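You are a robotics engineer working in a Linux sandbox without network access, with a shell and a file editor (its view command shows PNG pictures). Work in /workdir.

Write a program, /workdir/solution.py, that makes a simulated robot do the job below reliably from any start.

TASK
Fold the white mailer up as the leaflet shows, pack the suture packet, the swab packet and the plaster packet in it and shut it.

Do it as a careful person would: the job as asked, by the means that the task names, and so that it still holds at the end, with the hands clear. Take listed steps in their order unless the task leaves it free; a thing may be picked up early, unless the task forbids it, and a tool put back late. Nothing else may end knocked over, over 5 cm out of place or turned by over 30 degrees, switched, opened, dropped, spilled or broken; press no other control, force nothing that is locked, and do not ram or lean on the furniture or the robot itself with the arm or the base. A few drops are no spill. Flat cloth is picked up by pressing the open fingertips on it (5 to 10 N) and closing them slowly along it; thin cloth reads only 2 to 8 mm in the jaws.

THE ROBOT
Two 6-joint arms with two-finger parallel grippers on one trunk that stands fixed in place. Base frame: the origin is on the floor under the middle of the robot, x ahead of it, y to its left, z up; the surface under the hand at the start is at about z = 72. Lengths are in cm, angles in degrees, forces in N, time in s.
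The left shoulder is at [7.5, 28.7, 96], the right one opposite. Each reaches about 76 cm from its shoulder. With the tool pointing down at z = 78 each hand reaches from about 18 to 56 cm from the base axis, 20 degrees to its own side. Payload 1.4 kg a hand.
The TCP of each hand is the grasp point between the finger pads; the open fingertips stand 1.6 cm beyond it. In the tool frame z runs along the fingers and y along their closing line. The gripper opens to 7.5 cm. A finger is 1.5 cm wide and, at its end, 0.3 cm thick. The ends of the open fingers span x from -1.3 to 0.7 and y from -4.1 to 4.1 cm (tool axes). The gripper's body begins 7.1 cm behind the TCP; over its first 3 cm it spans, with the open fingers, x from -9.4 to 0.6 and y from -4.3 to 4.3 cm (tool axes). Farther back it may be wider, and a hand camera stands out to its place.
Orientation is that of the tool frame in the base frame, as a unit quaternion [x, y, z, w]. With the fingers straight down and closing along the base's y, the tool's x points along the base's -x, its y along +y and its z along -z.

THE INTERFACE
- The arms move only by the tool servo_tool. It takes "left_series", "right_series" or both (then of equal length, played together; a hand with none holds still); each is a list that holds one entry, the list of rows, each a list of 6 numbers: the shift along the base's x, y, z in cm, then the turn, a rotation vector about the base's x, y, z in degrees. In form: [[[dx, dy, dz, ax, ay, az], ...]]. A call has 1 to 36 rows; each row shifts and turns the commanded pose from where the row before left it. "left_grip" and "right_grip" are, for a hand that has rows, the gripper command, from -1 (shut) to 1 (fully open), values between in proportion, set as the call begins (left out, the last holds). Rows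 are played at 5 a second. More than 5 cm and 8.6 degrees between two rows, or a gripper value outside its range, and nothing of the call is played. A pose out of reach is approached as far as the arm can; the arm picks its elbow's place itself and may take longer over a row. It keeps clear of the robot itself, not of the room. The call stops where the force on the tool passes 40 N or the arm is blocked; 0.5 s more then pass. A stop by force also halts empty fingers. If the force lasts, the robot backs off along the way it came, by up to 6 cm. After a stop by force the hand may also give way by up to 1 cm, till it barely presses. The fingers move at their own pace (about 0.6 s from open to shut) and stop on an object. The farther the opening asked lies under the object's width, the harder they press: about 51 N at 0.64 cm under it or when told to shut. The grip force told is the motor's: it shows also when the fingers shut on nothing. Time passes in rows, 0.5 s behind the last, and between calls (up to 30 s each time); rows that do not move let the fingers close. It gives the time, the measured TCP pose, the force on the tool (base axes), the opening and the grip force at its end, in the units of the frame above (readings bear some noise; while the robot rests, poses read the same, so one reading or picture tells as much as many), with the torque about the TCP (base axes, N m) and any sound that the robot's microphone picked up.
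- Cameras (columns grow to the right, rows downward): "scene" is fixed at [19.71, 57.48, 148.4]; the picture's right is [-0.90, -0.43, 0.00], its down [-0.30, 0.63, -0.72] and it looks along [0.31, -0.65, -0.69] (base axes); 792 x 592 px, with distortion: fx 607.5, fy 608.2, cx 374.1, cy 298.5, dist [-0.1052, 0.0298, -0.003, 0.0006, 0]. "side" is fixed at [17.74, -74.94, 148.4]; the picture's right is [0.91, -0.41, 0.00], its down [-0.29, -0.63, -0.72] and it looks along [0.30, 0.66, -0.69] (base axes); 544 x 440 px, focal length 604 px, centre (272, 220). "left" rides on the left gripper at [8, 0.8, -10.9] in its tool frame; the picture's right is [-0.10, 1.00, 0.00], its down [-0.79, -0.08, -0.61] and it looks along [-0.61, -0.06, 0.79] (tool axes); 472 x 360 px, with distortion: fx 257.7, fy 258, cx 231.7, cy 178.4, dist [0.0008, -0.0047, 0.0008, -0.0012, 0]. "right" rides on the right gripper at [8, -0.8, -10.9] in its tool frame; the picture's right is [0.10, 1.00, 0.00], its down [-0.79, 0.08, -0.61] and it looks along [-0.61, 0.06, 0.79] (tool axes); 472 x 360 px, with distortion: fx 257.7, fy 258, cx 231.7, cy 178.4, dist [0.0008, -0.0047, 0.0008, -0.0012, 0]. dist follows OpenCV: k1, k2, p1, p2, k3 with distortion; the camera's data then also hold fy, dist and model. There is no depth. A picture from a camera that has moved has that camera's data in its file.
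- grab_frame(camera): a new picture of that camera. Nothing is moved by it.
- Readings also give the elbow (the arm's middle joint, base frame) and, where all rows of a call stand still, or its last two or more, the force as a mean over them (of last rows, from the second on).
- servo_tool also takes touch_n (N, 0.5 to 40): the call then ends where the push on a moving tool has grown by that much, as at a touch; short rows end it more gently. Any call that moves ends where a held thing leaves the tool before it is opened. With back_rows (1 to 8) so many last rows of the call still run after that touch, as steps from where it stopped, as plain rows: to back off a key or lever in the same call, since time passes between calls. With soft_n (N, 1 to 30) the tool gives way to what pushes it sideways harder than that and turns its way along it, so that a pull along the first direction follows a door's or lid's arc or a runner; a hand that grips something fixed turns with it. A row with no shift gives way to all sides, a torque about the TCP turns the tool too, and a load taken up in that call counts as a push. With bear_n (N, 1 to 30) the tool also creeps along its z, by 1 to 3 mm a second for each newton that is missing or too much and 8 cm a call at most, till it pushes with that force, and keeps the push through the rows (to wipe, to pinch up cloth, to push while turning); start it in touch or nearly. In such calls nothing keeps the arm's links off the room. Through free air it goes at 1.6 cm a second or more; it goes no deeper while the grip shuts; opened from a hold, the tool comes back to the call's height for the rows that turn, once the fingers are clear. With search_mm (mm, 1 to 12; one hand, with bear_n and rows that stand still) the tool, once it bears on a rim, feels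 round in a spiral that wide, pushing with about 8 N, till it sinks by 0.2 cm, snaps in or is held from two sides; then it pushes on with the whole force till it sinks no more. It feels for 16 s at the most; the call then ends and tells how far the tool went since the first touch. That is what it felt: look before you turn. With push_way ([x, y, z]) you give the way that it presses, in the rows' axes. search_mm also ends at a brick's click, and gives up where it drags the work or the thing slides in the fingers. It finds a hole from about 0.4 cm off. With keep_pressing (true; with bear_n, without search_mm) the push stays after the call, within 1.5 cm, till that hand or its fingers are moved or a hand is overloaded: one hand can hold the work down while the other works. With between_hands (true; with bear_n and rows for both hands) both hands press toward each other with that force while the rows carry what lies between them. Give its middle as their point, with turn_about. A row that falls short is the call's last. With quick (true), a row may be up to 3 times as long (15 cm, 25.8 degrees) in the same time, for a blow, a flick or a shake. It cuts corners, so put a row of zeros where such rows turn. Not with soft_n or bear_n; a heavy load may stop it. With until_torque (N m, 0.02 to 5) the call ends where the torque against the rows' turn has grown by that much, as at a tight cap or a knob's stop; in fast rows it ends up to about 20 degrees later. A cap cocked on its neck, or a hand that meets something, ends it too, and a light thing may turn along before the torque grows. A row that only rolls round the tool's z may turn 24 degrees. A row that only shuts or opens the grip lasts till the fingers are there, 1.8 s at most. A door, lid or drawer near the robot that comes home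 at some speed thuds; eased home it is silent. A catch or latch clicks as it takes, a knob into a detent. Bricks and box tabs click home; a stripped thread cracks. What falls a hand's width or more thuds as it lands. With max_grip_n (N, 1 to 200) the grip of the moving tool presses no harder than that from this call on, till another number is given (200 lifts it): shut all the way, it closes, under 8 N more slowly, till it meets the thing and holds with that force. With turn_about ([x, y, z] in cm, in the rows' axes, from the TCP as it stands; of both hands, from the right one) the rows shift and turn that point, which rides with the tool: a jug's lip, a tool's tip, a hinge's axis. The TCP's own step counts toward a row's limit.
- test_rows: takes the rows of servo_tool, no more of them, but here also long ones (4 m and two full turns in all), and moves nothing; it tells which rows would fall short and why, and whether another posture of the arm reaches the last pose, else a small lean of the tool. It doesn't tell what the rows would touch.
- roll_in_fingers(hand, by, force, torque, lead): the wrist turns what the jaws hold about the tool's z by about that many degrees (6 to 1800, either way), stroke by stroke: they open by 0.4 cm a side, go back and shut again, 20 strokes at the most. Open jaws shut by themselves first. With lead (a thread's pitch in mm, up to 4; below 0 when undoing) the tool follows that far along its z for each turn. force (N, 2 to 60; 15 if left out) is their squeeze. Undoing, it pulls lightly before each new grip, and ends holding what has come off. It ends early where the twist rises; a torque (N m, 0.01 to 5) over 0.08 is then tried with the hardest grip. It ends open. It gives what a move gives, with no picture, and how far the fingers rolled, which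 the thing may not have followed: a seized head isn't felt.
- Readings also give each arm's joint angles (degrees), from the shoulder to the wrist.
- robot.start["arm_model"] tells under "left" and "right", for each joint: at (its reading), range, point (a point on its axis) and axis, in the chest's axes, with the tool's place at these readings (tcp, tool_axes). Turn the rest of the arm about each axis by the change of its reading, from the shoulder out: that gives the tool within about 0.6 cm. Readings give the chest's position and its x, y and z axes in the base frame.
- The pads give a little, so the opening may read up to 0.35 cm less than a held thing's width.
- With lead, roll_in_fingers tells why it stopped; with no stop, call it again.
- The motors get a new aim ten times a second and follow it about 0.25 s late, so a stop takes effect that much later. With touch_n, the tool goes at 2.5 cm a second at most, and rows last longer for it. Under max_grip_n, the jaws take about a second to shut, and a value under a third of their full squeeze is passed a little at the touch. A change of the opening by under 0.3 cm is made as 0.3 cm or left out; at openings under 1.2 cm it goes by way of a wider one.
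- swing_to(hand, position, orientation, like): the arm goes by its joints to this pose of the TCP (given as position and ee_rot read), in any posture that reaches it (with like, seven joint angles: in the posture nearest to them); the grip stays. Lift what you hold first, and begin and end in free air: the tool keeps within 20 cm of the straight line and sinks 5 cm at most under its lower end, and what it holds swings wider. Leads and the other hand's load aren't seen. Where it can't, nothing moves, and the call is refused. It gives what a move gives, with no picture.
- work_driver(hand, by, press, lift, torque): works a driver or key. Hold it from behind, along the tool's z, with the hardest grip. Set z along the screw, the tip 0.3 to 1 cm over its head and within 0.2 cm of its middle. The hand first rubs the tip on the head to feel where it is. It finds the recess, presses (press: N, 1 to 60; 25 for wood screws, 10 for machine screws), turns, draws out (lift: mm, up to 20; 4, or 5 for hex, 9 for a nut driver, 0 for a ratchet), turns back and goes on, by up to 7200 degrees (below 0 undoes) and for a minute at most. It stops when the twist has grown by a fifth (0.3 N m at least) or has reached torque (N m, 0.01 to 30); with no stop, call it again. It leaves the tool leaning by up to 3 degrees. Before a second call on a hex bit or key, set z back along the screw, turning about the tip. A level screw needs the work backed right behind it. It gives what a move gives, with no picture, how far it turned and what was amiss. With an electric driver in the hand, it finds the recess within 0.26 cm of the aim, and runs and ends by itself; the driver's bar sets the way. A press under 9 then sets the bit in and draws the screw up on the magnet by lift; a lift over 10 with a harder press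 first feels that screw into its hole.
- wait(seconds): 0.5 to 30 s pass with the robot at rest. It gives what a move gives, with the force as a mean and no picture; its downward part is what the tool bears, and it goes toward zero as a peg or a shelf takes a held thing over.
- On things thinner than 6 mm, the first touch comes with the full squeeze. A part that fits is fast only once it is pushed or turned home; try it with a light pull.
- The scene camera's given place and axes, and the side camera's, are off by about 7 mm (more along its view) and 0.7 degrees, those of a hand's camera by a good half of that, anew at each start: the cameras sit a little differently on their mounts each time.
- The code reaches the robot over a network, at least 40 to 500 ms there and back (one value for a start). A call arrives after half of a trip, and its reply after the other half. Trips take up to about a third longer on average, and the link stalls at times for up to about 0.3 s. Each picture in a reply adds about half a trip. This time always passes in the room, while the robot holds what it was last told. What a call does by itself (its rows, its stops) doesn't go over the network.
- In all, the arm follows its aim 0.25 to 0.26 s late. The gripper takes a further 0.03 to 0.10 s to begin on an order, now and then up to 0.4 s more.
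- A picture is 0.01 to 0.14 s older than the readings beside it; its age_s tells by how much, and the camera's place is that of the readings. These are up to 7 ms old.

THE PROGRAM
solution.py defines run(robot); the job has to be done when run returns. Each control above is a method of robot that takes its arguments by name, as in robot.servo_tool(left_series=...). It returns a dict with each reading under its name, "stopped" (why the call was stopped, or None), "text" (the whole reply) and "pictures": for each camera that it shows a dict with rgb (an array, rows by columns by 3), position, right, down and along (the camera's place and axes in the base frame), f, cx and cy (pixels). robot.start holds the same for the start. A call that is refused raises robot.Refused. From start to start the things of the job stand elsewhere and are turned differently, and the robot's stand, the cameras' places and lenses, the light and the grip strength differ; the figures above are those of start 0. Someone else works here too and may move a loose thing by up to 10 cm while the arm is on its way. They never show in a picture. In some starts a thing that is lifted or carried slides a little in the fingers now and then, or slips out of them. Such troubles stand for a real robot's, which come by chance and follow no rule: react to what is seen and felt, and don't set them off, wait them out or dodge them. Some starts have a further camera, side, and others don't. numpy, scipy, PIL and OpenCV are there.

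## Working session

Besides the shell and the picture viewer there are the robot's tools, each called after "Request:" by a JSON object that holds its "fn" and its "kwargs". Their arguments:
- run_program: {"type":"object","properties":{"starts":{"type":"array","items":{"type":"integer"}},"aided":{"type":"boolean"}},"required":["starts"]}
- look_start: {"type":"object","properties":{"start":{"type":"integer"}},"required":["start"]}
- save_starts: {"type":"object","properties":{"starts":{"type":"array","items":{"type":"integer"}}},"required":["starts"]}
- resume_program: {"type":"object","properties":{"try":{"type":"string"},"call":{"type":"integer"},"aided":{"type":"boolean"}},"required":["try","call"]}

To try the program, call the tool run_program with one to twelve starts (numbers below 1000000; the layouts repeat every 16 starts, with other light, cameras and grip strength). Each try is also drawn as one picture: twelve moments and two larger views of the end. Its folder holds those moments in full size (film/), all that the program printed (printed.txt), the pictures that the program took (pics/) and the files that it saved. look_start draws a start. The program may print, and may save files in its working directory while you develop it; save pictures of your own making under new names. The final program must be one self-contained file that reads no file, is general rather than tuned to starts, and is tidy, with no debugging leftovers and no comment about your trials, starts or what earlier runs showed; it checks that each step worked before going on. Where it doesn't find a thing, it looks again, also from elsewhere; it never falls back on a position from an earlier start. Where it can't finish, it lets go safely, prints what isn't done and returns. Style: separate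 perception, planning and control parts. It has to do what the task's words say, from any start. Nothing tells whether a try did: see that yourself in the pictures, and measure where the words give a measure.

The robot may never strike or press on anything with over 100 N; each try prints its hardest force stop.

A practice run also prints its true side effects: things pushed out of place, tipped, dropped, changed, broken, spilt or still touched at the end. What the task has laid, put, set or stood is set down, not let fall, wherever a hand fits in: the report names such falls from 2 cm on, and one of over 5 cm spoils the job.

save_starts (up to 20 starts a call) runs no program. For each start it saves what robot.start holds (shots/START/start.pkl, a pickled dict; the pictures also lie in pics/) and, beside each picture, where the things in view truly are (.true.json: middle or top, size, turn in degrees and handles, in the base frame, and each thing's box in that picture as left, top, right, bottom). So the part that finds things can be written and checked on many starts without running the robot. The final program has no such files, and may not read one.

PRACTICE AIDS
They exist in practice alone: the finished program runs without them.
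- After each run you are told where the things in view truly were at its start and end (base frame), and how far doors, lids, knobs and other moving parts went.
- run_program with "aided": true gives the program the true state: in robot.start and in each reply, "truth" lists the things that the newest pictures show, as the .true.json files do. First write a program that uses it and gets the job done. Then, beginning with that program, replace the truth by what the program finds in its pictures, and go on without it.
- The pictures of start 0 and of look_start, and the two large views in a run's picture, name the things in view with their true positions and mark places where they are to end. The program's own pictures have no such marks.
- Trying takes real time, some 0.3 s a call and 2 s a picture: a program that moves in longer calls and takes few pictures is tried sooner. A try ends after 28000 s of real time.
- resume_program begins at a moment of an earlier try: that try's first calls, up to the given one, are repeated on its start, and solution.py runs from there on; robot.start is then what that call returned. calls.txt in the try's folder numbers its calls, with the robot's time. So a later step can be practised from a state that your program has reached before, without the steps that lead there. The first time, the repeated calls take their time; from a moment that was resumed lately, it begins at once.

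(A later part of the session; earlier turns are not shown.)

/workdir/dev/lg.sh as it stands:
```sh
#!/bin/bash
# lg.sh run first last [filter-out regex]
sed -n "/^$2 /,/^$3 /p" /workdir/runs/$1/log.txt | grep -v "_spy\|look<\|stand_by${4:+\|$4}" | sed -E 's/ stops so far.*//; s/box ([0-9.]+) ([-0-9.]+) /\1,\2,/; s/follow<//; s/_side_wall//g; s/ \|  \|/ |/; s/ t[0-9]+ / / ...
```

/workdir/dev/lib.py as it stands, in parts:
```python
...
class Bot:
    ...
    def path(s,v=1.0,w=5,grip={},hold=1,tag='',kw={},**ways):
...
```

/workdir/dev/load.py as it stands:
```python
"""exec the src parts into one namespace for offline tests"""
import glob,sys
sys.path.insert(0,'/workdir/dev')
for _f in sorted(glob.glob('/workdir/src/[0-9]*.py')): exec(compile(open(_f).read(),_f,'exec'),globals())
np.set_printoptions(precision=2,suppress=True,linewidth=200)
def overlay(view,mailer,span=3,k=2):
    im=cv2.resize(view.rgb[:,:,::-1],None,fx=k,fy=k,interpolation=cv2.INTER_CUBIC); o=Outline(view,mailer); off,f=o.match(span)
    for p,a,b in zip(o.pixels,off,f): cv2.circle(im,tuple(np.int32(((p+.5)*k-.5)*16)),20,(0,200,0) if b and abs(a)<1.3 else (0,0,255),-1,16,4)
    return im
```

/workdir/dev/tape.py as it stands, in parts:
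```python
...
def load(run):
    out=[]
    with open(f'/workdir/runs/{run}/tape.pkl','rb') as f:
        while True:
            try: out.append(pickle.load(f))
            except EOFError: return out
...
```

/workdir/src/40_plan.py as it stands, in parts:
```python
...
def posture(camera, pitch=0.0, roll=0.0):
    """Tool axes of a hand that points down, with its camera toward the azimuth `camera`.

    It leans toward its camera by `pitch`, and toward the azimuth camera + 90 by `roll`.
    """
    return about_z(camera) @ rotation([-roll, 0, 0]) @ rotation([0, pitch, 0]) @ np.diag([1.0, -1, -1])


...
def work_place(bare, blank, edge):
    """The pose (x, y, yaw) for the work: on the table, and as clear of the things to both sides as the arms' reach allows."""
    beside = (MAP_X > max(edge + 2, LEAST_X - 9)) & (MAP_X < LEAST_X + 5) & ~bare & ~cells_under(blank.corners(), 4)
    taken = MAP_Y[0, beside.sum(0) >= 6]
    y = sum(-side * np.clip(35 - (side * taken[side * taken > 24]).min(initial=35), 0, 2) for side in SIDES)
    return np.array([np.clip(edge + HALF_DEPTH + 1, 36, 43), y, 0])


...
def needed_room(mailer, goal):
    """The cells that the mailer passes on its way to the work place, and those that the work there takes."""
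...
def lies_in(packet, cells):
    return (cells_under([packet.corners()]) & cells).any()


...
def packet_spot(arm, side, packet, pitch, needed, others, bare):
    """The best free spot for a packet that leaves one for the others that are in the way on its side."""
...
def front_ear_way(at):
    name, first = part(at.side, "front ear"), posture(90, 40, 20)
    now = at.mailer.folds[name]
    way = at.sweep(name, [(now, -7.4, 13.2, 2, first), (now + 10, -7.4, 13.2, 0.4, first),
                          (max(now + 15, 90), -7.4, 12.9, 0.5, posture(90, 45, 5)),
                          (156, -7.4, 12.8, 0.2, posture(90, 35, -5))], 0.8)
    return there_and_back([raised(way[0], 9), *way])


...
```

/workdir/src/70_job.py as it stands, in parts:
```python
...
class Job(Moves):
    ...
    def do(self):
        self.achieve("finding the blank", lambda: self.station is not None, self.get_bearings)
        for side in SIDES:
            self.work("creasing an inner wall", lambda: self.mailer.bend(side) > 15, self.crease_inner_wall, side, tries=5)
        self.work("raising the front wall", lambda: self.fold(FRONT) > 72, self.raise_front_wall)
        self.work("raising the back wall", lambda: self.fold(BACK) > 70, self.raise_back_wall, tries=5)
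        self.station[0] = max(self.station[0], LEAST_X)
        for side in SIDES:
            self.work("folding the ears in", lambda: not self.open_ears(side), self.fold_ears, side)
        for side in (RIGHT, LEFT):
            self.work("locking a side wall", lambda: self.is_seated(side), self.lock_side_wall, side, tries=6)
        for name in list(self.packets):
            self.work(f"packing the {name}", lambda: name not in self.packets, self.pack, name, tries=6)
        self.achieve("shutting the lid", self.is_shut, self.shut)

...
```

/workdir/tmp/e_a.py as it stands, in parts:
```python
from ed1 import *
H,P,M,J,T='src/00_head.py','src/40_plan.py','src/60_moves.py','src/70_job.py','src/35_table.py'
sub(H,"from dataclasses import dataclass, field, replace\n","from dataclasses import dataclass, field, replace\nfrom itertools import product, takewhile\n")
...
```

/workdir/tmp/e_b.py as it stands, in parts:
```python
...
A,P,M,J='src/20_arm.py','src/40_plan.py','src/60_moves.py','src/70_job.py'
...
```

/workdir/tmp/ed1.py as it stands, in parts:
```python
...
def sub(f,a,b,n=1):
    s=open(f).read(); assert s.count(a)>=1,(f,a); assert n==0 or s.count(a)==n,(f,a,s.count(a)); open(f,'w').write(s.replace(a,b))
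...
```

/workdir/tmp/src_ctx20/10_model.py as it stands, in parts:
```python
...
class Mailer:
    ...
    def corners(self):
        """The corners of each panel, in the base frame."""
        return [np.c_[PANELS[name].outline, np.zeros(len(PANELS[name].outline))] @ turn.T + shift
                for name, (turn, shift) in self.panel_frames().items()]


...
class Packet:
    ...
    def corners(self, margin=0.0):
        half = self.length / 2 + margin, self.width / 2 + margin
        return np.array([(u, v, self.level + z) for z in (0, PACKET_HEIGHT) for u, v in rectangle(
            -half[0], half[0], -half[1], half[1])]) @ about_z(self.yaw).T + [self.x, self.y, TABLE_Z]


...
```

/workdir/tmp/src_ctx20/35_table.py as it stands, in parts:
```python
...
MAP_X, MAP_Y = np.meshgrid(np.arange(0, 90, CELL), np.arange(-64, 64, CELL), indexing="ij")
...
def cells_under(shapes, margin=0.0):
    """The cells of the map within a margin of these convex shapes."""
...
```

```bash
cd /workdir/tmp; cat > z5.py <<'E'
import sys,glob,re; sys.path.insert(0,'/workdir/dev')
import load,ck
from load import *
ims=[]
for d in sorted(glob.glob('/workdir/runs/05[4-7]_start*')):
    n=int(d.split('start')[1])
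    if sys.argv[1:] and str(n%16) not in sys.argv[1:]: continue
    fs=sorted(glob.glob(d+'/ck_*.pkl'),key=lambda f:int(re.findall(r'ck_(\d+)',f)[0]))
    if len(fs)<2: continue
    job,truth,_,_=ck.load(open(fs[1],'rb'),vars(load),None)
    if job.bare is None: continue
    edge=MAP_X[job.bare].min()-1.5
    st=work_place(job.bare,job.mailer,max(edge,job.station[0]-6.4 if job.station[0]>36 else 0)); out=[]
    for y in (0,st[1]):
        needed=needed_room(job.mailer,np.array([job.station[0],y,0])); P=dict(job.packets); o=[]
        for k,p in P.items():
            if np.isnan(p.x) or not lies_in(p,needed): continue
            side=LEFT if p.y>0 else RIGHT
            try:
                s=packet_spot(job.crew.hands[side].arm,side,p,13,needed,[q for q in P.values() if q.name!=k],job.bare); P[k]=s
                o.append(f'{k[:3]}({p.x:.0f},{p.y:.0f})>{s.x:.0f},{s.y:.0f}'+'!'*bool(lies_in(s,needed)))
            except Trouble: o.append(k[:3]+' NONE')
        out.append(' '.join(o))
        if st[1]==0: break
    print(n%16,n,st,*out,sep=' | ')
    im=np.full((*MAP_X.shape,3),90,np.uint8); im[job.bare]=200; im[needed]=im[needed]*[.7,.7,1]; im[cells_under([p.corners() for p in P.values() if not np.isnan(p.x)])]=255,0,0
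    ims.append(cv2.resize(im[:19:-1,::-1],None,fx=1.5,fy=1.5))
while len(ims)%4: ims.append(ims[0]*0)
cv2.imwrite('m.png',np.vstack([np.hstack(ims[i:i+4]) for i in range(0,len(ims),4)]))
E
python3 z5.py 2>&1 | sort -n | cut -c1-200
```

```text
0 | 48 | [38.4  0.   0. ] | sut(38,22)>51,34 swa(53,19)>40,34
0 | 64 | [38.4  0.   0. ] | sut(38,22)>51,34 swa(53,20)>61,27
0 | 96 | [38.4  0.   0. ] | sut(38,22)>51,34 swa(53,19)>61,27
1 | 65 | [36.  -1.5  0. ] | sut(59,20)>57,26 swa(58,3)>59,34 | sut(59,20)>57,25 swa(58,3)>50,33
1 | 81 | [36. -1.  0.] | sut(59,20)>53,31 swa(58,3)>58,38 | sut(59,20)>53,32 swa(58,3)>58,38
1 | 97 | [36.  -1.5  0. ] | sut(59,20)>57,26 swa(58,3)>59,34 | sut(59,20)>57,25 swa(58,3)>50,33
2 | 50 | [36.  0.  0.] | pla(38,-30)>35,-34
2 | 66 | [36.  0.  0.] | pla(37,-30)>35,-34
2 | 82 | [36.  0.  0.] | pla(38,-30)>38,-34
3 | 83 | [36.  0.  0.] | 
4 | 100 | [36.  0.  0.] | sut(47,27)>53,32 swa(55,14)>38,35
4 | 52 | [36.  0.  0.] | sut(47,27)>53,32 swa(56,13)>40,34
4 | 68 | [36.  0.  0.] | sut(47,28)>51,34 swa(55,15)>60,27
4 | 84 | [36.  0.  0.] | sut(47,28)>51,34 swa(55,14)>60,27
5 | 101 | [36.  0.  0.] | pla(54,-21)>56,-27
5 | 53 | [36.  0.  0.] | pla(54,-21)>56,-26
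5 | 85 | [36.  0.  0.] | pla(54,-21)>56,-26
6 | 102 | [38.4 -2.   0. ] | sut(41,11)>52,33 swa(55,21)>60,26 | sut(41,11)>52,32 swa(55,21)>61,25
6 | 54 | [38.4 -1.5  0. ] | sut(41,11)>54,33 swa(55,22)>60,26 | sut(41,11)>52,32 swa(55,22)>61,26
6 | 70 | [38.4 -1.5  0. ] | sut(41,11)>52,34 swa(54,22)>61,27 | sut(41,11)>52,32 swa(54,22)>61,26
6 | 86 | [38.4 -2.   0. ] | sut(41,11)>52,34 swa(55,22)>60,26 | sut(41,11)>52,32 swa(55,22)>60,25
7 | 103 | [36.  0.  0.] | sut(30,24)>40,34 swa(50,28)>54,30
7 | 55 | [36.  0.  0.] | sut(31,24)>40,34 swa(50,28)>54,30
7 | 87 | [36.  0.  0.] | sut(30,24)>40,34 swa(50,28)>54,30
8 | 104 | [36.  0.  0.] | sut(33,25)>41,34 swa(53,11)>58,27
8 | 56 | [36.  0.  0.] | sut(33,25)>40,34 swa(53,10)>60,27
8 | 72 | [36.  0.  0.] | sut(34,25)>40,34 swa(53,11)>56,27
8 | 88 | [36.  0.  0.] | sut(34,25)>42,34 swa(53,10)>56,27
9 | 73 | [37.4  0.   0. ] | swa(63,26)>60,29 pla(42,-31)>40,-34
9 | 89 | [37.4  0.   0. ] | swa(64,25)>61,28 pla(42,-31)>40,-34
10 | 90 | [36.  0.  0.] | sut(34,26)>44,34 swa(55,17)>56,27
11 | 107 | [41.9 -2.   0. ] | sut(48,23)>56,27 swa(56,11)>54,35 | sut(48,23)>54,28 swa(56,11)>60,35
11 | 59 | [42.4 -2.   0. ] | sut(48,24)>56,28 swa(56,11)>60,36 | sut(48,24)>55,28 swa(56,11)>60,35
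11 | 75 | [42.4 -2.   0. ] | sut(48,23)>57,27 swa(56,11)>54,34 | sut(48,23)>55,28 swa(56,11)>52,35
12 | 108 | [36.9  0.   0. ] | sut(40,19)>40,34 swa(54,23)>56,28
12 | 60 | [37.4  0.   0. ] | sut(40,18)>40,34 swa(55,22)>56,28
12 | 76 | [37.4  0.   0. ] | sut(40,19)>40,34 swa(55,23)>52,34
12 | 92 | [37.4  0.   0. ] | sut(40,19)>40,34 swa(55,22)>52,34
13 | 109 | [36.  0.  0.] | sut(47,28)>44,34 swa(32,24)>54,29
13 | 61 | [36.  0.  0.] | sut(47,28)>44,34 swa(32,24)>54,29
13 | 77 | [36.  0.  0.] | sut(48,28)>36,34 swa(32,24)>52,32
14 | 110 | [36.  0.  0.] | sut(53,24)>56,28 swa(40,32)>40,35
14 | 62 | [36.  0.  0.] | sut(53,24)>56,28 swa(40,32)>40,35
14 | 78 | [36.  0.  0.] | sut(53,24)>56,28 swa(40,32)>40,35
14 | 94 | [36.  0.  0.] | sut(53,24)>56,28 swa(40,33)>39,35
15 | 111 | [36.  2.  0.] | pla(36,-25)>55,-28 | sut(26,37)>32,36 pla(36,-25)>54,-28
15 | 63 | [36.  0.  0.] | pla(36,-25)>32,-34
15 | 79 | [36.  0.  0.] | pla(36,-25)>32,-34
```

```bash
cd /workdir; cat > tmp/ed2.py <<'E'
from ed1 import *
J,M,P,T='src/70_job.py','src/60_moves.py','src/40_plan.py','src/35_table.py'
sub(J,'''self.lock_side_wall, side, tries=6)
''','''self.lock_side_wall, side, tries=6)
        self.station[1] = 0
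''')
sub(P,"(156, -7.4, 12.8, 0.2, posture(90, 35, -5))","(150, -7.4, 12.8, 0.2, posture(90, 35, -5)), (174, -7.4, 12.8, 0.1, posture(90, 35, -8))")
E
PYTHONPATH=tmp python3 tmp/ed2.py && python3 build.py dev/e8.py; echo "057_start101 178 ears packing" > dev/resume.txt; W=150 dev/lg.sh 057_start101 188 230 'swing'
```

```text
188 SEEN 2v 0.5s 0.84/638 d 0.01 -0.01 0.3 
190 approach 42.3,0.2,-1 | r [0.1 18.1 2. ] F[0 1 -1] op7.5
191 pin 42.3,0.3,-1 | Rtop=-4 Rin=5 | r [-0.4 17.8 0.3] F[-1 -1 -27] op7.5
193 push_along 42.3,0.3,-1 | Lfe=99 | l [-1.6 8.6 3. ] F[3 -2 -1] op0.0
194 push_along 42.3,0.3,-1 | front=72 Lfe=145 | l [-3.5 5.4 2.6] F[2 -2 -2] op0.0
195 push_along 42.3,0.3,-1 | Lfe=77 | l [-7.6 12.8 11. ] F[1 1 2] op0.0
196 push_along 42.3,0.3,-1 | l [-8. 13. 10.8] F[0 0 2] op0.0
198 SEEN 1v 0.3s 0.91/354 d -0.07 -0.01 -0.0 
200 push_along 42.3,0.2,-1 | Lbe=23 | l [5. 12.3 2.9] F[-4 -1 2] op0.0
201 push_along 42.3,0.3,-1 | back=63 Lbe=140 | l [3.7 6.3 2.8] F[1 -2 3] op0.0
202 push_along 42.3,0.3,-1 | l [3.8 6.3 2.9] F[1 -1 2] op0.0
203 push_along 42.3,0.3,-1 | Lbe=77 | l [1. 18. 7.9] F[1 0 2] op0.0
205 SEEN 1v 0.3s 0.77/369 d 0.09 -0.02 0.1 back63+4 
206 unpin 42.3,0.6,-2 | Rtop=-1 Rin=13 | r [0.4 18. 12.5] F[1 0 2] op7.5
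209 SEEN 2v 0.4s 0.86/824 d 0.01 -0.03 0.1 Rin12-8 
209 MARK folding the ears in
211 approach 42.3,0.6,-2 | l [-0.2 18. 1.7] F[0 0 -2] op7.5
212 pin 42.3,0.6,-2 | Ltop=-6 Lin=7 | l [-0.5 17.4 0.5] F[1 0 -28] op7.5
214 push_along 42.3,0.6,-2 | front=77 Rfe=102 | r [-2. 8.7 3.3] F[1 -2 -1] op0.0
215 push_along 42.3,0.6,-2 | front=72 Rfe=149 | r [-3.6 5.4 2.9] F[2 -2 -2] op0.0
216 push_along 42.3,0.6,-2 | Rfe=79 | r [-7.5 12.9 10.8] F[0 0 2] op0.0
217 push_along 42.3,0.6,-2 | r [-7.9 13.1 10.5] F[0 0 2] op0.0
219 SEEN 1v 0.2s 0.75/398 d -0.03 -0.13 0.5 Rin12-10 
221 push_along 42.3,0.6,-2 | Rbe=17 | r [6.1 12.5 2.5] F[-4 -1 2] op0.0
222 push_along 42.3,0.6,-2 | back=60 Rbe=142 | r [4.7 6.4 3.2] F[2 -1 1] op0.0
223 push_along 42.3,0.6,-2 | r [4.7 6.4 3.2] F[1 -1 1] op0.0
224 push_along 42.3,0.6,-2 | Rbe=77 | r [1.5 18.3 8.1] F[1 2 2] op0.0
226 SEEN 1v 0.3s 0.79/387 d -0.08 -0.23 0.5 Rin12-10 
227 unpin 42.4,0.1,-1 | Ltop=-1 Lin=14 | l [-0.1 17.6 12.7] F[0 -1 2] op7.5
```

Request:
{"fn": "resume_program", "kwargs": {"try": "057_start101", "call": 178, "aided": true}}

```text
start 101: the program ran to its end; ended at 867 s after 163 calls; force stops 0; side effects: none; picture: runs/058_start101/film.png
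truly, at the start (base frame, cm): white mailer middle [40.7, 7.5, 72.1], turned -67.0 degrees; suture packet middle [37.7, 42.0, 72.8], turned -28.0 degrees; white mailer inside top [41.1, 7.7, 72.3], turned -67.0 degrees; swab packet middle [54.5, 36.7, 72.8], turned -62.0 degrees; plaster packet middle [52.9, -21.1, 72.8], turned -138.0 degrees; white mailer front wall middle [32.8, 4.1, 72.1], turned to 0.0 degrees (shut 90.0, open 0.0); white mailer right front ear middle [37.4, -6.3, 72.1], turned to -0.0 degrees (shut 90.0, open 0.0); white mailer left front ear middle [28.5, 14.6, 72.1], turned to -0.0 degrees (shut 90.0, open 0.0); white mailer right outer wall middle [45.6, -4.0, 72.1], turned to -0.0 degrees (shut 90.0, open 0.0); white mailer right wall top middle [47.0, -7.2, 72.1], turned to 0.0 degrees (shut 90.0, open 0.0); white mailer left outer wall middle [35.8, 19.0, 72.1], turned to -0.0 degrees (shut 90.0, open 0.0); white mailer left inner wall middle [33.1, 25.3, 72.1], turned to 0.0 degrees (shut 90.0, open 0.0); white mailer right inner wall middle [48.3, -10.4, 72.1], turned to 0.0 degrees (shut 90.0, open 0.0); white mailer left wall top middle [34.4, 22.2, 72.1], turned to 0.0 degrees (shut 90.0, open 0.0); white mailer back wall middle [48.6, 10.9, 72.1], turned to -0.0 degrees (shut 90.0, open 0.0); white mailer right back ear middle [52.9, 0.3, 72.1], turned to 0.0 degrees (shut 90.0, open 0.0)
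truly, at the end (base frame, cm): white mailer middle [40.8, 0.4, 72.1], turned -93.0 degrees; suture packet middle [37.7, 42.0, 72.8], turned -28.0 degrees; white mailer inside top [41.2, 0.4, 72.3], turned -93.0 degrees; swab packet middle [54.5, 36.7, 72.8], turned -62.0 degrees; plaster packet middle [55.0, -26.7, 72.8], turned 179.0 degrees; suture hank middle [28.8, 54.1, 75.7], turned -90.0 degrees; white mailer right lid wing middle [45.8, -10.4, 83.7], turned to 0.2 degrees (shut 90.0, open 0.0); white mailer left lid wing middle [47.0, 10.6, 83.7], turned to -1.4 degrees (shut 90.0, open 0.0); suture hank middle [28.8, 57.1, 75.7], turned -90.0 degrees; white mailer left wall top middle [41.3, 9.4, 78.5], turned to 82.4 degrees (shut 90.0, open 0.0); white mailer right wall top middle [40.3, -8.6, 78.5], turned to 80.4 degrees (shut 90.0, open 0.0); white mailer left front ear middle [38.2, 9.6, 75.2], turned to 89.5 degrees (shut 90.0, open 0.0); white mailer right front ear middle [37.2, -8.4, 75.2], turned to 89.5 degrees (shut 90.0, open 0.0); white mailer left outer wall middle [41.3, 9.7, 75.3], turned to 89.6 degrees (shut 90.0, open 0.0); suture hank middle [28.8, 60.1, 75.7], turned -90.0 degrees; white mailer right outer wall middle [40.2, -9.0, 75.3], turned to 89.6 degrees (shut 90.0, open 0.0)
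truly, parts that move: white mailer front wall turns from 90 (shut) to 0 (open) degrees: 0 at the start, 0 to 135 on the way, 89.3 at the end; white mailer right front ear turns from 90 (shut) to 0 (open) degrees: -0 at the start, -1.3 to 163.9 on the way, 89.5 at the end; white mailer left front ear turns from 90 (shut) to 0 (open) degrees: -0 at the start, -1.9 to 159.5 on the way, 89.5 at the end; white mailer right outer wall turns from 90 (shut) to 0 (open) degrees: -0 at the start, -3.7 to 90.4 on the way, 89.6 at the end; white mailer right wall top turns from 90 (shut) to 0 (open) degrees: 0 at the start, -5.4 to 98.3 on the way, 80.4 at the end; white mailer left outer wall turns from 90 (shut) to 0 (open) degrees: -0 at the start, -1.7 to 90.4 on the way, 89.6 at the end; white mailer left inner wall turns from 90 (shut) to 0 (open) degrees: 0 at the start, 0 to 107.5 on the way, 96.9 at the end; white mailer right inner wall turns from 90 (shut) to 0 (open) degrees: 0 at the start, -0.1 to 111.8 on the way, 98.8 at the end
GAVE UP dev stop
```

```bash
cd /workdir; W=150 dev/lg.sh 058_start101 188 340 'swing\|approach\|stroke\|pin' | grep -v "^[0-9]* push_along.*| |" | cut -c1-140 | head -75
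```

```text
188 SEEN 2v 0.5s 0.86/649 d 0.01 -0.04 0.0 
193 push_along 42.2,0.3,-1 | Lfe=99 | l [-1.8 8.8 2.8] F[4 -2 -1] op0.0
194 push_along 42.2,0.3,-1 | front=68 Lfe=160 | l [-4.6 5.3 2.4] F[-1 -1 -1] op0.0
195 push_along 42.2,0.3,-1 | Lfe=85 | l [-7.5 12.9 8.8] F[-1 0 2] op0.0
196 push_along 42.2,0.3,-1 | l [-7.8 13.1 11. ] F[1 0 2] op0.0
198 SEEN 1v 0.3s 0.77/360 d 0.04 0.07 -0.1 front68+5 
200 push_along 42.2,0.3,-1 | Lbe=23 | l [5.2 12.3 2.8] F[-4 -1 2] op0.0
201 push_along 42.2,0.3,-1 | back=63 Lbe=142 | l [4.1 6.4 2.9] F[1 -1 3] op0.0
202 push_along 42.2,0.3,-1 | l [4. 6.4 2.9] F[1 -1 2] op0.0
203 push_along 42.2,0.3,-1 | Lbe=77 | l [1.2 18.2 8. ] F[1 0 0] op0.0
205 SEEN 1v 0.4s 0.75/379 d -0.00 0.03 -0.2 
209 SEEN 2v 0.5s 0.90/827 d 0.03 0.04 -0.1 Rin12-8 
209 MARK folding the ears in
214 push_along 42.2,0.7,-2 | front=76 Rfe=103 | r [-2. 8.7 3.4] F[3 -2 -1] op0.0
215 push_along 42.2,0.7,-2 | front=71 Rfe=164 | r [-4.7 5.1 2.5] F[1 0 -2] op0.0
216 push_along 42.2,0.7,-2 | Rfe=88 | r [-7.6 13. 8.3] F[1 0 2] op0.0
217 push_along 42.2,0.7,-2 | r [-7.8 13. 10.5] F[0 1 3] op0.0
219 SEEN 1v 0.3s 0.79/399 d 0.02 -0.22 0.3 Rin12-10 
221 push_along 42.2,0.7,-2 | Rbe=16 | r [6.1 12.7 2.4] F[-4 -1 2] op0.0
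222 push_along 42.2,0.7,-2 | back=59 Rbe=143 | r [4.8 6.4 3.3] F[1 -2 1] op0.0
223 push_along 42.2,0.7,-2 | r [4.9 6.3 3.3] F[2 0 0] op0.0
224 push_along 42.2,0.7,-2 | Rbe=78 | r [1.4 18.4 8. ] F[2 1 2] op0.0
226 SEEN 1v 0.3s 0.80/387 d -0.05 -0.28 0.4 Rin12-10 
230 SEEN 2v 0.5s 0.85/778 d 0.06 0.03 0.2 Rin12-10 
230 MARK locking a side wall
230 MARK raising a side wall
236 lift 42.2,0.2,-1 | Rout=5 Rtop=3 Rin=24 | r [-1.6 18.5 1.5] F[0 -2 -3] op3.2
237 lift 42.2,0.2,-1 | Rout=14 Rtop=6 Rin=29 | r [-1.4 18.1 3.5] F[-1 0 0] op0.3 g20
238 lift 42.3,0.2,-1 | Rout=66 Rin=23 | r [-1.5 12. 9.2] F[3 -4 0] op0.3 g15
239 lift 42.3,0.2,-1 | Rout=33 Rtop=2 Rin=21 | r [-1.5 17.5 6.8] F[0 0 -2] op4.0
240 lift 42.3,0.2,-1 | Rout=29 | r [-0.9 21.4 11.4] F[0 0 2] op4.0
245 SEEN 2v 1.7s 0.87/778 d -0.03 -0.01 0.4 
252 draw_front_wall 42.3,0.2,-1 | front=81 Lfe=83 | l [-3.8 9.2 6.5] F[1 1 -6] op6.1
253 draw_front_wall 42.3,0.2,-1 | front=93 Lfe=77 | l [-2.9 9.4 6.2] F[0 2 -12] op6.1
257 push_along 42.2,0.3,-1 | back=73 | r [12.9 6.3 16.5] F[0 0 3] op0.0
258 push_along 42.1,0.2,-1 | back=88 lid=4 | r [6.8 6.4 17.6] F[-1 0 2] op0.0
259 hold_ears 42.1,0.2,-1 | Lwing=-10 | l [-0. 9.4 6.3] F[0 -1 -19] op6.0
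260 push_along 42.0,0.2,-1 | lid=-0 Lwing=-4 | r [11.3 17. 17.5] F[7 1 1] op0.0
262 SEEN 1v 1.4s 0.62/373 d 0.10 -0.10 -0.3 
265 roll 42.0,0.2,-1 | Rbe=84 Rout=52 | r [-1.3 14.7 7.9] F[-3 -1 4] op0.0
266 roll 42.0,0.3,-1 | Rbe=90 Rout=90 Rtop=12 Rin=38 | r [-1.5 9.6 5.5] F[5 -7 -5] op3.2
267 press_ridge 42.0,0.3,-1 | Rtop=19 Rin=101 | r [-1.4 9.7 3.6] F[2 0 -12] op3.3 g4
268 press_ridge 42.0,0.3,-1 | Rtop=44 Rin=83 | r [-2.1 9.5 3.1] F[1 -6 -27] op3.4 g13
269 press_ridge 42.0,0.3,-1 | Rout=87 Rtop=81 Rin=58 | r [-1.9 9.6 3.6] F[1 -2 -21] op2.8 g9
270 press_ridge 42.0,0.3,-1 | Rtop=98 Rin=60 | r [-1.8 9.5 3.6] F[0 0 -20] op2.4 g18
271 press_ridge 42.0,0.3,-1 | Rin=62 | r [-1.3 9.6 3.9] F[2 -1 -4] op2.1 g49 STOP 5 held thing left the tool; the commanded pose is now the 
272 press_ridge 42.0,0.3,-1 | r [-1.3 9.6 3.8] F[2 -1 -9] op2.1 g49
273 press_ridge 41.9,0.2,-1 | front=85 back=86 Lwing=-1 Rtop=75 Rin=69 | r [-1.7 9.7 2.7] F[0 0 2] op3.2
274 seat 42.0,0.3,-1 | Rtop=80 Rin=76 | r [-1.1 8. 1.9] F[1 -3 -2] op3.2
284 seat 41.8,0.5,-2 | r [-1. 9.2 3. ] F[0 -1 3] op3.5
285 seat 41.8,0.5,-2 | r [-1. 8.8 3.1] F[2 -1 0] op5.5
286 seat 41.8,0.5,-2 | r [-1. 8.8 3.1] F[2 -2 0] op7.5
287 seat 41.8,0.5,-2 | r [-0.8 14.6 14.1] F[-2 2 0] op7.5
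289 lift_off_ears 41.8,0.5,-3 | Lfe=72 | l [0.3 9.2 9. ] F[0 1 2] op6.1
290 let_go_of_ears 41.8,0.5,-3 | l [-2.3 13.6 10.7] F[-2 0 2] op6.1
294 SEEN 2v 0.8s 0.84/624 d 0.07 -0.09 -0.2 Lfe72-4 
294 MARK locking a side wall
294 MARK raising a side wall
300 lift 41.8,0.5,-3 | Lout=4 Ltop=3 Lin=23 | l [-1.6 18.4 1.3] F[0 -2 -2] op3.3
301 lift 41.8,0.5,-3 | Lout=10 Ltop=6 Lin=32 | l [-1.4 18. 3.3] F[-3 0 1] op0.2 g58
302 lift 41.8,0.5,-3 | Lfe=86 Lout=66 Ltop=4 Lin=24 | l [-1.3 12. 9.2] F[2 -4 0] op0.3 g15
303 lift 41.8,0.5,-3 | Lout=32 Lin=22 | l [-1.3 17.5 6.9] F[0 0 -2] op4.0
304 lift 41.8,0.5,-3 | Ltop=1 | l [-0.9 21.2 11.3] F[0 2 2] op4.0
309 SEEN 2v 1.5s 0.78/686 d 0.02 -0.13 -0.2 Lfe85-6 
315 roll 41.9,0.5,-3 | Lout=53 | l [-1.4 14.4 7.5] F[-2 -2 3] op0.0
316 roll 41.9,0.5,-3 | Lfe=90 Lbe=90 Lout=90 Ltop=10 Lin=38 | l [-1.4 9.5 5.9] F[3 -8 -6] op3.2 g1
317 press_ridge 41.9,0.5,-3 | Ltop=20 Lin=102 | l [-1.3 9.3 3.9] F[2 -1 -14] op3.3 g5
318 press_ridge 41.9,0.5,-3 | Lout=87 Ltop=79 Lin=60 | l [-2. 9.3 3.1] F[3 -4 -27] op3.5 g14
319 press_ridge 41.9,0.5,-3 | Ltop=98 Lin=54 | l [-1.8 9.2 3.7] F[1 -1 -20] op2.8 g11
320 press_ridge 41.9,0.5,-3 | Lin=58 | l [-1.7 9.2 4. ] F[2 -3 -20] op2.3 g15
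321 press_ridge 41.9,0.5,-3 | l [-1.2 9.5 3.9] F[3 -6 -10] op2.3 g5
322 press_ridge 41.9,0.5,-3 | Ltop=76 Lin=70 | l [-1.8 9.6 2.7] F[0 -1 3] op3.2
323 seat 41.9,0.5,-3 | Ltop=81 Lin=76 | l [-0.9 7.9 2. ] F[4 -2 -2] op3.2
331 seat 41.9,0.5,-3 | l [-1.6 8.6 2.9] F[0 -1 2] op3.5
332 seat 41.9,0.5,-3 | l [-1.7 8.3 3. ] F[1 -2 0] op5.5
```

```bash
cd /workdir; grep -n "MARK" runs/057_start102/log.txt | tail -12 | cut -c1-80; ls runs/057_start102 | tr '\n' ' '; echo "057_start102 400 packing shutting" > dev/resume.txt
```

```text
299:259 MARK locking a side wall
300:259 MARK raising a side wall
364:319 MARK locking a side wall
365:319 MARK raising a side wall
413:364 MARK packing the suture packet
433:382 MARK packing the swab packet
454:400 MARK packing the swab packet
473:416 MARK packing the swab packet
491:431 MARK packing the swab packet
508:445 MARK packing the swab packet
525:459 MARK packing the swab packet
542:473 MARK end
calls.txt ck_0.pkl ck_106.pkl ck_129.pkl ck_151.pkl ck_162.pkl ck_180.pkl ck_207.pkl ck_238.pkl ck_259.pkl ck_319.pkl ck_364.pkl ck_382.pkl ck_400.pkl ck_416.pkl ck_431.pkl ck_445.pkl ck_459.pkl ck_473.pkl ck_54.pkl ck_65.pkl ck_79.pkl ck_92.pkl film film.png log.txt pics printed.txt solution.py views.pkl 
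```

Request:
{"fn": "resume_program", "kwargs": {"try": "057_start102", "call": 400, "aided": true}}

```text
start 102: the program ran to its end; ended at 1023 s after 43 calls; force stops 1, the hardest at 40 N; side effects: sj hank tipped; sj hank was pushed out of place; picture: runs/059_start102/film.png
truly, at the start (base frame, cm): white mailer middle [45.1, -14.3, 72.1], turned -153.0 degrees; suture packet middle [40.0, 10.7, 72.8], turned 24.0 degrees; white mailer inside top [45.3, -14.6, 72.3], turned -153.0 degrees; swab packet middle [53.5, 21.8, 72.8], turned -125.0 degrees; plaster packet middle [38.5, -48.3, 72.8], turned 135.0 degrees; white mailer right back ear middle [38.9, -27.0, 72.1], turned to 0.0 degrees (shut 90.0, open 0.0); white mailer right wall top middle [30.9, -21.7, 72.1], turned to -0.0 degrees (shut 90.0, open 0.0); white mailer right inner wall middle [27.9, -23.2, 72.1], turned to -0.0 degrees (shut 90.0, open 0.0); white mailer right outer wall middle [34.0, -20.0, 72.1], turned to -0.0 degrees (shut 90.0, open 0.0); white mailer right lid wing middle [43.6, -34.2, 72.1], turned to 0.0 degrees (shut 90.0, open 0.0); white mailer back wall middle [49.0, -21.9, 72.1], turned to -0.0 degrees (shut 90.0, open 0.0); white mailer front wall middle [41.2, -6.7, 72.1], turned to 0.0 degrees (shut 90.0, open 0.0); white mailer right front ear middle [31.1, -12.1, 72.1], turned to -0.0 degrees (shut 90.0, open 0.0); white mailer lid middle [52.9, -29.3, 72.1], turned to -0.0 degrees (shut 90.0, open 0.0); white mailer left front ear middle [51.3, -1.6, 72.1], turned to -0.0 degrees (shut 90.0, open 0.0); white mailer tuck flap middle [56.6, -36.4, 72.1], turned to -0.0 degrees (shut 90.0, open 0.0)
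truly, at the end (base frame, cm): white mailer middle [40.8, 0.8, 72.1], turned -91.0 degrees; suture packet middle [42.8, 1.1, 73.1], turned -92.0 degrees; white mailer inside top [41.2, 0.8, 72.3], turned -91.0 degrees; swab packet middle [42.2, 1.3, 74.7], turned 89.0 degrees; plaster packet middle [42.1, 0.1, 76.3], turned -91.0 degrees; suture hank middle [39.3, 39.0, 75.7], turned -86.0 degrees; suture hank middle [39.1, 42.0, 75.7], turned -86.0 degrees; suture hank middle [38.9, 45.0, 75.7], turned -86.0 degrees; suture hank middle [38.8, 48.0, 75.7], turned -86.0 degrees; hank block middle [38.9, 43.4, 73.4], turned -87.0 degrees; suture hank middle [38.6, 51.0, 75.7], turned -86.0 degrees; suture hank middle [45.9, 38.9, 72.2], turned -10.0 degrees; white mailer left lid wing middle [46.6, 11.2, 83.7], turned to -1.4 degrees (shut 90.0, open 0.0); white mailer right lid wing middle [46.2, -9.8, 83.7], turned to 0.3 degrees (shut 90.0, open 0.0); white mailer left wall top middle [41.0, 9.8, 78.5], turned to 80.8 degrees (shut 90.0, open 0.0); white mailer right wall top middle [40.7, -8.2, 78.5], turned to 82.0 degrees (shut 90.0, open 0.0)
truly, parts that move: white mailer right back ear turns from 90 (shut) to 0 (open) degrees: 0 at the start, -3.8 to 141.7 on the way, 89.5 at the end; white mailer right wall top turns from 90 (shut) to 0 (open) degrees: -0 at the start, -5.3 to 98.5 on the way, 82 at the end; white mailer right inner wall turns from 90 (shut) to 0 (open) degrees: -0 at the start, -0 to 109 on the way, 97.3 at the end; white mailer right outer wall turns from 90 (shut) to 0 (open) degrees: -0 at the start, -3.6 to 90.4 on the way, 89.6 at the end; white mailer right lid wing turns from 90 (shut) to 0 (open) degrees: 0 at the start, 0 to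 0.4 on the way, 0.3 at the end; white mailer back wall turns from 90 (shut) to 0 (open) degrees: -0 at the start, -0.1 to 137.5 on the way, 89.3 at the end; white mailer front wall turns from 90 (shut) to 0 (open) degrees: 0 at the start, 0 to 137 on the way, 89.3 at the end; white mailer right front ear turns from 90 (shut) to 0 (open) degrees: -0 at the start, -4.5 to 149.9 on the way, 89.5 at the end
GAVE UP dev stop
```

```bash
cd /workdir; rm -rf tmp/src_ctx21; cp -r src tmp/src_ctx21
```

```text
(no output)
```

Request:
{"fn": "run_program", "kwargs": {"starts": [113,114,115,116,117,118,121,123,124,125,126,127], "aided": true}}

```text
start 113: the program ran to its end; ended at 1372 s after 527 calls; force stops 0; side effects: none; picture: runs/060_start113/film.png
truly, at the start (base frame, cm): white mailer middle [38.6, -18.8, 72.1], turned -83.0 degrees; suture packet middle [59.6, 19.8, 72.8], turned -78.0 degrees; white mailer inside top [39.0, -18.8, 72.3], turned -83.0 degrees; swab packet middle [58.6, 2.9, 72.8], turned 59.0 degrees; plaster packet middle [53.3, -44.8, 72.8], turned -49.0 degrees; suture hank middle [33.8, 45.1, 75.7], turned -90.0 degrees; suture hank middle [33.8, 42.1, 75.7], turned -90.0 degrees; suture hank middle [33.8, 48.1, 75.7], turned -90.0 degrees; suture hank middle [33.8, 39.1, 75.7], turned -90.0 degrees; suture hank middle [33.8, 51.1, 75.7], turned -90.0 degrees; suture hank middle [33.8, 36.1, 75.7], turned -90.0 degrees; hank block middle [33.8, 43.5, 73.4], turned -90.0 degrees; domed lid middle [48.3, 45.0, 75.5], turned -90.0 degrees; white mailer front wall middle [30.2, -19.8, 72.1], turned to 0.0 degrees (shut 90.0, open 0.0); white mailer right front ear middle [31.6, -31.1, 72.1], turned to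 -0.0 degrees (shut 90.0, open 0.0); white mailer right outer wall middle [40.1, -31.2, 72.1], turned to -0.0 degrees (shut 90.0, open 0.0)
truly, at the end (base frame, cm): white mailer middle [41.3, -0.5, 72.1], turned -91.0 degrees; suture packet middle [43.4, -0.3, 73.1], turned -93.0 degrees; white mailer inside top [41.7, -0.5, 72.3], turned -91.0 degrees; swab packet middle [43.0, -0.5, 74.7], turned -92.0 degrees; plaster packet middle [42.6, -1.0, 76.3], turned 88.0 degrees; suture hank middle [33.8, 36.1, 75.7], turned -90.0 degrees; suture hank middle [33.8, 39.1, 75.7], turned -90.0 degrees; suture hank middle [33.8, 42.1, 75.7], turned -90.0 degrees; suture hank middle [33.8, 45.1, 75.7], turned -90.0 degrees; suture hank middle [33.8, 48.1, 75.7], turned -90.0 degrees; hank block middle [33.8, 43.5, 73.4], turned -90.0 degrees; suture hank middle [33.8, 51.1, 75.7], turned -90.0 degrees; domed lid middle [48.3, 45.0, 75.5], turned -90.0 degrees; white mailer right wall top middle [41.1, -9.5, 78.4], turned to 93.4 degrees (shut 90.0, open 0.0); white mailer left wall top middle [41.6, 8.5, 78.5], turned to 81.3 degrees (shut 90.0, open 0.0); white mailer right front ear middle [38.1, -9.5, 75.2], turned to 89.5 degrees (shut 90.0, open 0.0)
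truly, parts that move: white mailer front wall turns from 90 (shut) to 0 (open) degrees: 0 at the start, 0 to 136.2 on the way, 89.2 at the end; white mailer right front ear turns from 90 (shut) to 0 (open) degrees: -0 at the start, -2.8 to 163.6 on the way, 89.5 at the end; white mailer right outer wall turns from 90 (shut) to 0 (open) degrees: -0 at the start, -2.4 to 90.4 on the way, 89.6 at the end; white mailer right wall top turns from 90 (shut) to 0 (open) degrees: 0 at the start, -5.4 to 98 on the way, 93.4 at the end; white mailer right inner wall turns from 90 (shut) to 0 (open) degrees: 0 at the start, 0 to 107.9 on the way, 85.9 at the end; white mailer left inner wall turns from 90 (shut) to 0 (open) degrees: 0 at the start, 0 to 99.2 on the way, 97.9 at the end; white mailer left wall top turns from 90 (shut) to 0 (open) degrees: 0 at the start, -5.4 to 98.2 on the way, 81.3 at the end; white mailer left outer wall turns from 90 (shut) to 0 (open) degrees: -0 at the start, -1.6 to 90.4 on the way, 89.6 at the end
packing the plaster packet: the plaster packet is not in the fingers
DONE

start 114: the program ran to its end; ended at 1133 s after 490 calls; force stops 0; side effects: none; picture: runs/060_start114/film.png
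truly, at the start (base frame, cm): white mailer middle [34.4, 11.7, 72.1], turned -78.0 degrees; suture packet middle [40.5, 43.8, 72.8], turned 6.0 degrees; white mailer inside top [34.8, 11.7, 72.3], turned -78.0 degrees; swab packet middle [51.6, 38.7, 72.8], turned -119.0 degrees; plaster packet middle [37.2, -29.3, 72.8], turned -15.0 degrees; white mailer right front ear middle [28.6, -1.2, 72.1], turned to -0.0 degrees (shut 90.0, open 0.0); white mailer front wall middle [26.1, 9.9, 72.1], turned to -0.0 degrees (shut 90.0, open 0.0); white mailer right outer wall middle [37.0, -0.6, 72.1], turned to -0.0 degrees (shut 90.0, open 0.0); white mailer right wall top middle [37.8, -4.0, 72.1], turned to 0.0 degrees (shut 90.0, open 0.0); white mailer right inner wall middle [38.5, -7.3, 72.1], turned to 0.0 degrees (shut 90.0, open 0.0); white mailer right back ear middle [45.0, 2.3, 72.1], turned to 0.0 degrees (shut 90.0, open 0.0); white mailer left wall top middle [31.1, 27.3, 72.1], turned to 0.0 degrees (shut 90.0, open 0.0); white mailer left outer wall middle [31.8, 23.9, 72.1], turned to -0.0 degrees (shut 90.0, open 0.0); white mailer back wall middle [42.8, 13.5, 72.1], turned to -0.0 degrees (shut 90.0, open 0.0); white mailer left front ear middle [23.8, 21.0, 72.1], turned to -0.0 degrees (shut 90.0, open 0.0); white mailer left inner wall middle [30.3, 30.6, 72.1], turned to 0.0 degrees (shut 90.0, open 0.0)
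truly, at the end (base frame, cm): white mailer middle [41.2, 0.4, 72.1], turned -93.0 degrees; suture packet middle [43.4, 0.7, 73.1], turned -93.0 degrees; white mailer inside top [41.6, 0.4, 72.3], turned -93.0 degrees; swab packet middle [42.8, 0.8, 74.7], turned 88.0 degrees; plaster packet middle [42.5, 0.0, 76.3], turned 87.0 degrees; suture hank middle [33.8, 51.1, 75.7], turned -90.0 degrees; suture hank middle [33.8, 54.1, 75.7], turned -90.0 degrees; suture hank middle [33.8, 57.1, 75.7], turned -90.0 degrees; white mailer right wall top middle [40.8, -8.6, 78.4], turned to 93.4 degrees (shut 90.0, open 0.0); white mailer left wall top middle [41.6, 9.4, 78.5], turned to 82.5 degrees (shut 90.0, open 0.0); white mailer right front ear middle [37.7, -8.5, 75.2], turned to 89.5 degrees (shut 90.0, open 0.0); white mailer left front ear middle [38.5, 9.5, 75.2], turned to 89.5 degrees (shut 90.0, open 0.0); white mailer right outer wall middle [40.8, -9.0, 75.3], turned to 89.6 degrees (shut 90.0, open 0.0); white mailer left outer wall middle [41.6, 9.7, 75.3], turned to 89.6 degrees (shut 90.0, open 0.0); suture hank middle [33.8, 60.1, 75.7], turned -90.0 degrees; white mailer right inner wall middle [40.8, -8.3, 75.3], turned to 85.9 degrees (shut 90.0, open 0.0)
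truly, parts that move: white mailer right front ear turns from 90 (shut) to 0 (open) degrees: -0 at the start, -0.6 to 164.5 on the way, 89.5 at the end; white mailer front wall turns from 90 (shut) to 0 (open) degrees: -0 at the start, -0 to 134.6 on the way, 89.2 at the end; white mailer right outer wall turns from 90 (shut) to 0 (open) degrees: -0 at the start, -3.2 to 90.4 on the way, 89.6 at the end; white mailer right wall top turns from 90 (shut) to 0 (open) degrees: 0 at the start, -5.2 to 98.1 on the way, 93.4 at the end; white mailer right inner wall turns from 90 (shut) to 0 (open) degrees: 0 at the start, 0 to 110.8 on the way, 85.9 at the end; white mailer right back ear turns from 90 (shut) to 0 (open) degrees: 0 at the start, -12 to 143.9 on the way, 89.5 at the end; white mailer left wall top turns from 90 (shut) to 0 (open) degrees: 0 at the start, -5.3 to 98.3 on the way, 82.5 at the end; white mailer left outer wall turns from 90 (shut) to 0 (open) degrees: -0 at the start, -1.6 to 90.4 on the way, 89.6 at the end
moving the plaster packet aside: the plaster packet is not in the fingers
DONE

start 115: the program ran to its end; ended at 1114 s after 480 calls; force stops 0; side effects: none; picture: runs/060_start115/film.png
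truly, at the start (base frame, cm): white mailer middle [35.3, 5.6, 72.1], turned -92.0 degrees; suture packet middle [37.5, 37.2, 72.8], turned 17.0 degrees; white mailer inside top [35.7, 5.6, 72.3], turned -92.0 degrees; swab packet middle [58.9, 28.5, 72.8], turned -123.0 degrees; plaster packet middle [42.7, -40.2, 72.8], turned -45.0 degrees; suture hank middle [33.8, 49.1, 75.7], turned -90.0 degrees; suture hank middle [33.8, 52.1, 75.7], turned -90.0 degrees; suture hank middle [33.8, 46.1, 75.7], turned -90.0 degrees; suture hank middle [33.8, 55.1, 75.7], turned -90.0 degrees; white mailer right wall top middle [34.8, -10.4, 72.1], turned to 0.0 degrees (shut 90.0, open 0.0); white mailer right inner wall middle [34.7, -13.8, 72.1], turned to 0.0 degrees (shut 90.0, open 0.0); white mailer right outer wall middle [34.9, -6.9, 72.1], turned to -0.0 degrees (shut 90.0, open 0.0); white mailer right front ear middle [26.6, -5.5, 72.1], turned to -0.0 degrees (shut 90.0, open 0.0); suture hank middle [33.8, 58.1, 75.7], turned -90.0 degrees; suture hank middle [33.8, 61.1, 75.7], turned -90.0 degrees; hank block middle [33.8, 53.5, 73.4], turned -90.0 degrees
truly, at the end (base frame, cm): white mailer middle [40.5, 1.1, 72.1], turned -90.0 degrees; suture packet middle [43.2, 1.6, 73.1], turned -89.0 degrees; swab packet middle [42.0, 2.9, 74.7], turned 88.0 degrees; plaster packet middle [41.8, 0.8, 76.3], turned 89.0 degrees; suture hank middle [33.8, 46.1, 75.7], turned -90.0 degrees; suture hank middle [33.8, 49.1, 75.7], turned -90.0 degrees; suture hank middle [33.8, 52.1, 75.7], turned -90.0 degrees; suture hank middle [33.8, 55.1, 75.7], turned -90.0 degrees; white mailer left wall top middle [40.5, 10.1, 78.5], turned to 83.1 degrees (shut 90.0, open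 0.0); hank block middle [33.8, 53.5, 73.4], turned -90.0 degrees; white mailer left front ear middle [37.4, 10.1, 75.2], turned to 89.5 degrees (shut 90.0, open 0.0); white mailer right wall top middle [40.5, -7.9, 78.5], turned to 87.2 degrees (shut 90.0, open 0.0); suture hank middle [33.8, 58.1, 75.7], turned -90.0 degrees; white mailer left outer wall middle [40.5, 10.5, 75.3], turned to 89.6 degrees (shut 90.0, open 0.0); white mailer left inner wall middle [40.5, 9.7, 75.4], turned to 96.2 degrees (shut 90.0, open 0.0); white mailer left lid wing middle [40.6, 9.2, 75.9], turned to 92.0 degrees (shut 90.0, open 0.0)
truly, parts that move: white mailer right wall top turns from 90 (shut) to 0 (open) degrees: 0 at the start, -5.3 to 97.6 on the way, 87.2 at the end; white mailer right inner wall turns from 90 (shut) to 0 (open) degrees: 0 at the start, -0.1 to 111.7 on the way, 92.1 at the end; white mailer right outer wall turns from 90 (shut) to 0 (open) degrees: -0 at the start, -2.9 to 90.4 on the way, 89.6 at the end; white mailer right front ear turns from 90 (shut) to 0 (open) degrees: -0 at the start, -1.4 to 163.1 on the way, 89.5 at the end; white mailer left inner wall turns from 90 (shut) to 0 (open) degrees: 0 at the start, -0.1 to 107 on the way, 96.2 at the end; white mailer left wall top turns from 90 (shut) to 0 (open) degrees: 0 at the start, -5.2 to 98.2 on the way, 83.1 at the end; white mailer left front ear turns from 90 (shut) to 0 (open) degrees: -0 at the start, -1.4 to 158.8 on the way, 89.5 at the end; white mailer left outer wall turns from 90 (shut) to 0 (open) degrees: -0 at the start, -1.5 to 90.4 on the way, 89.6 at the end
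DONE

start 116: the program ran to its end; ended at 1488 s after 586 calls; force stops 1, the hardest at 40 N; side effects: none; picture: runs/060_start116/film.png
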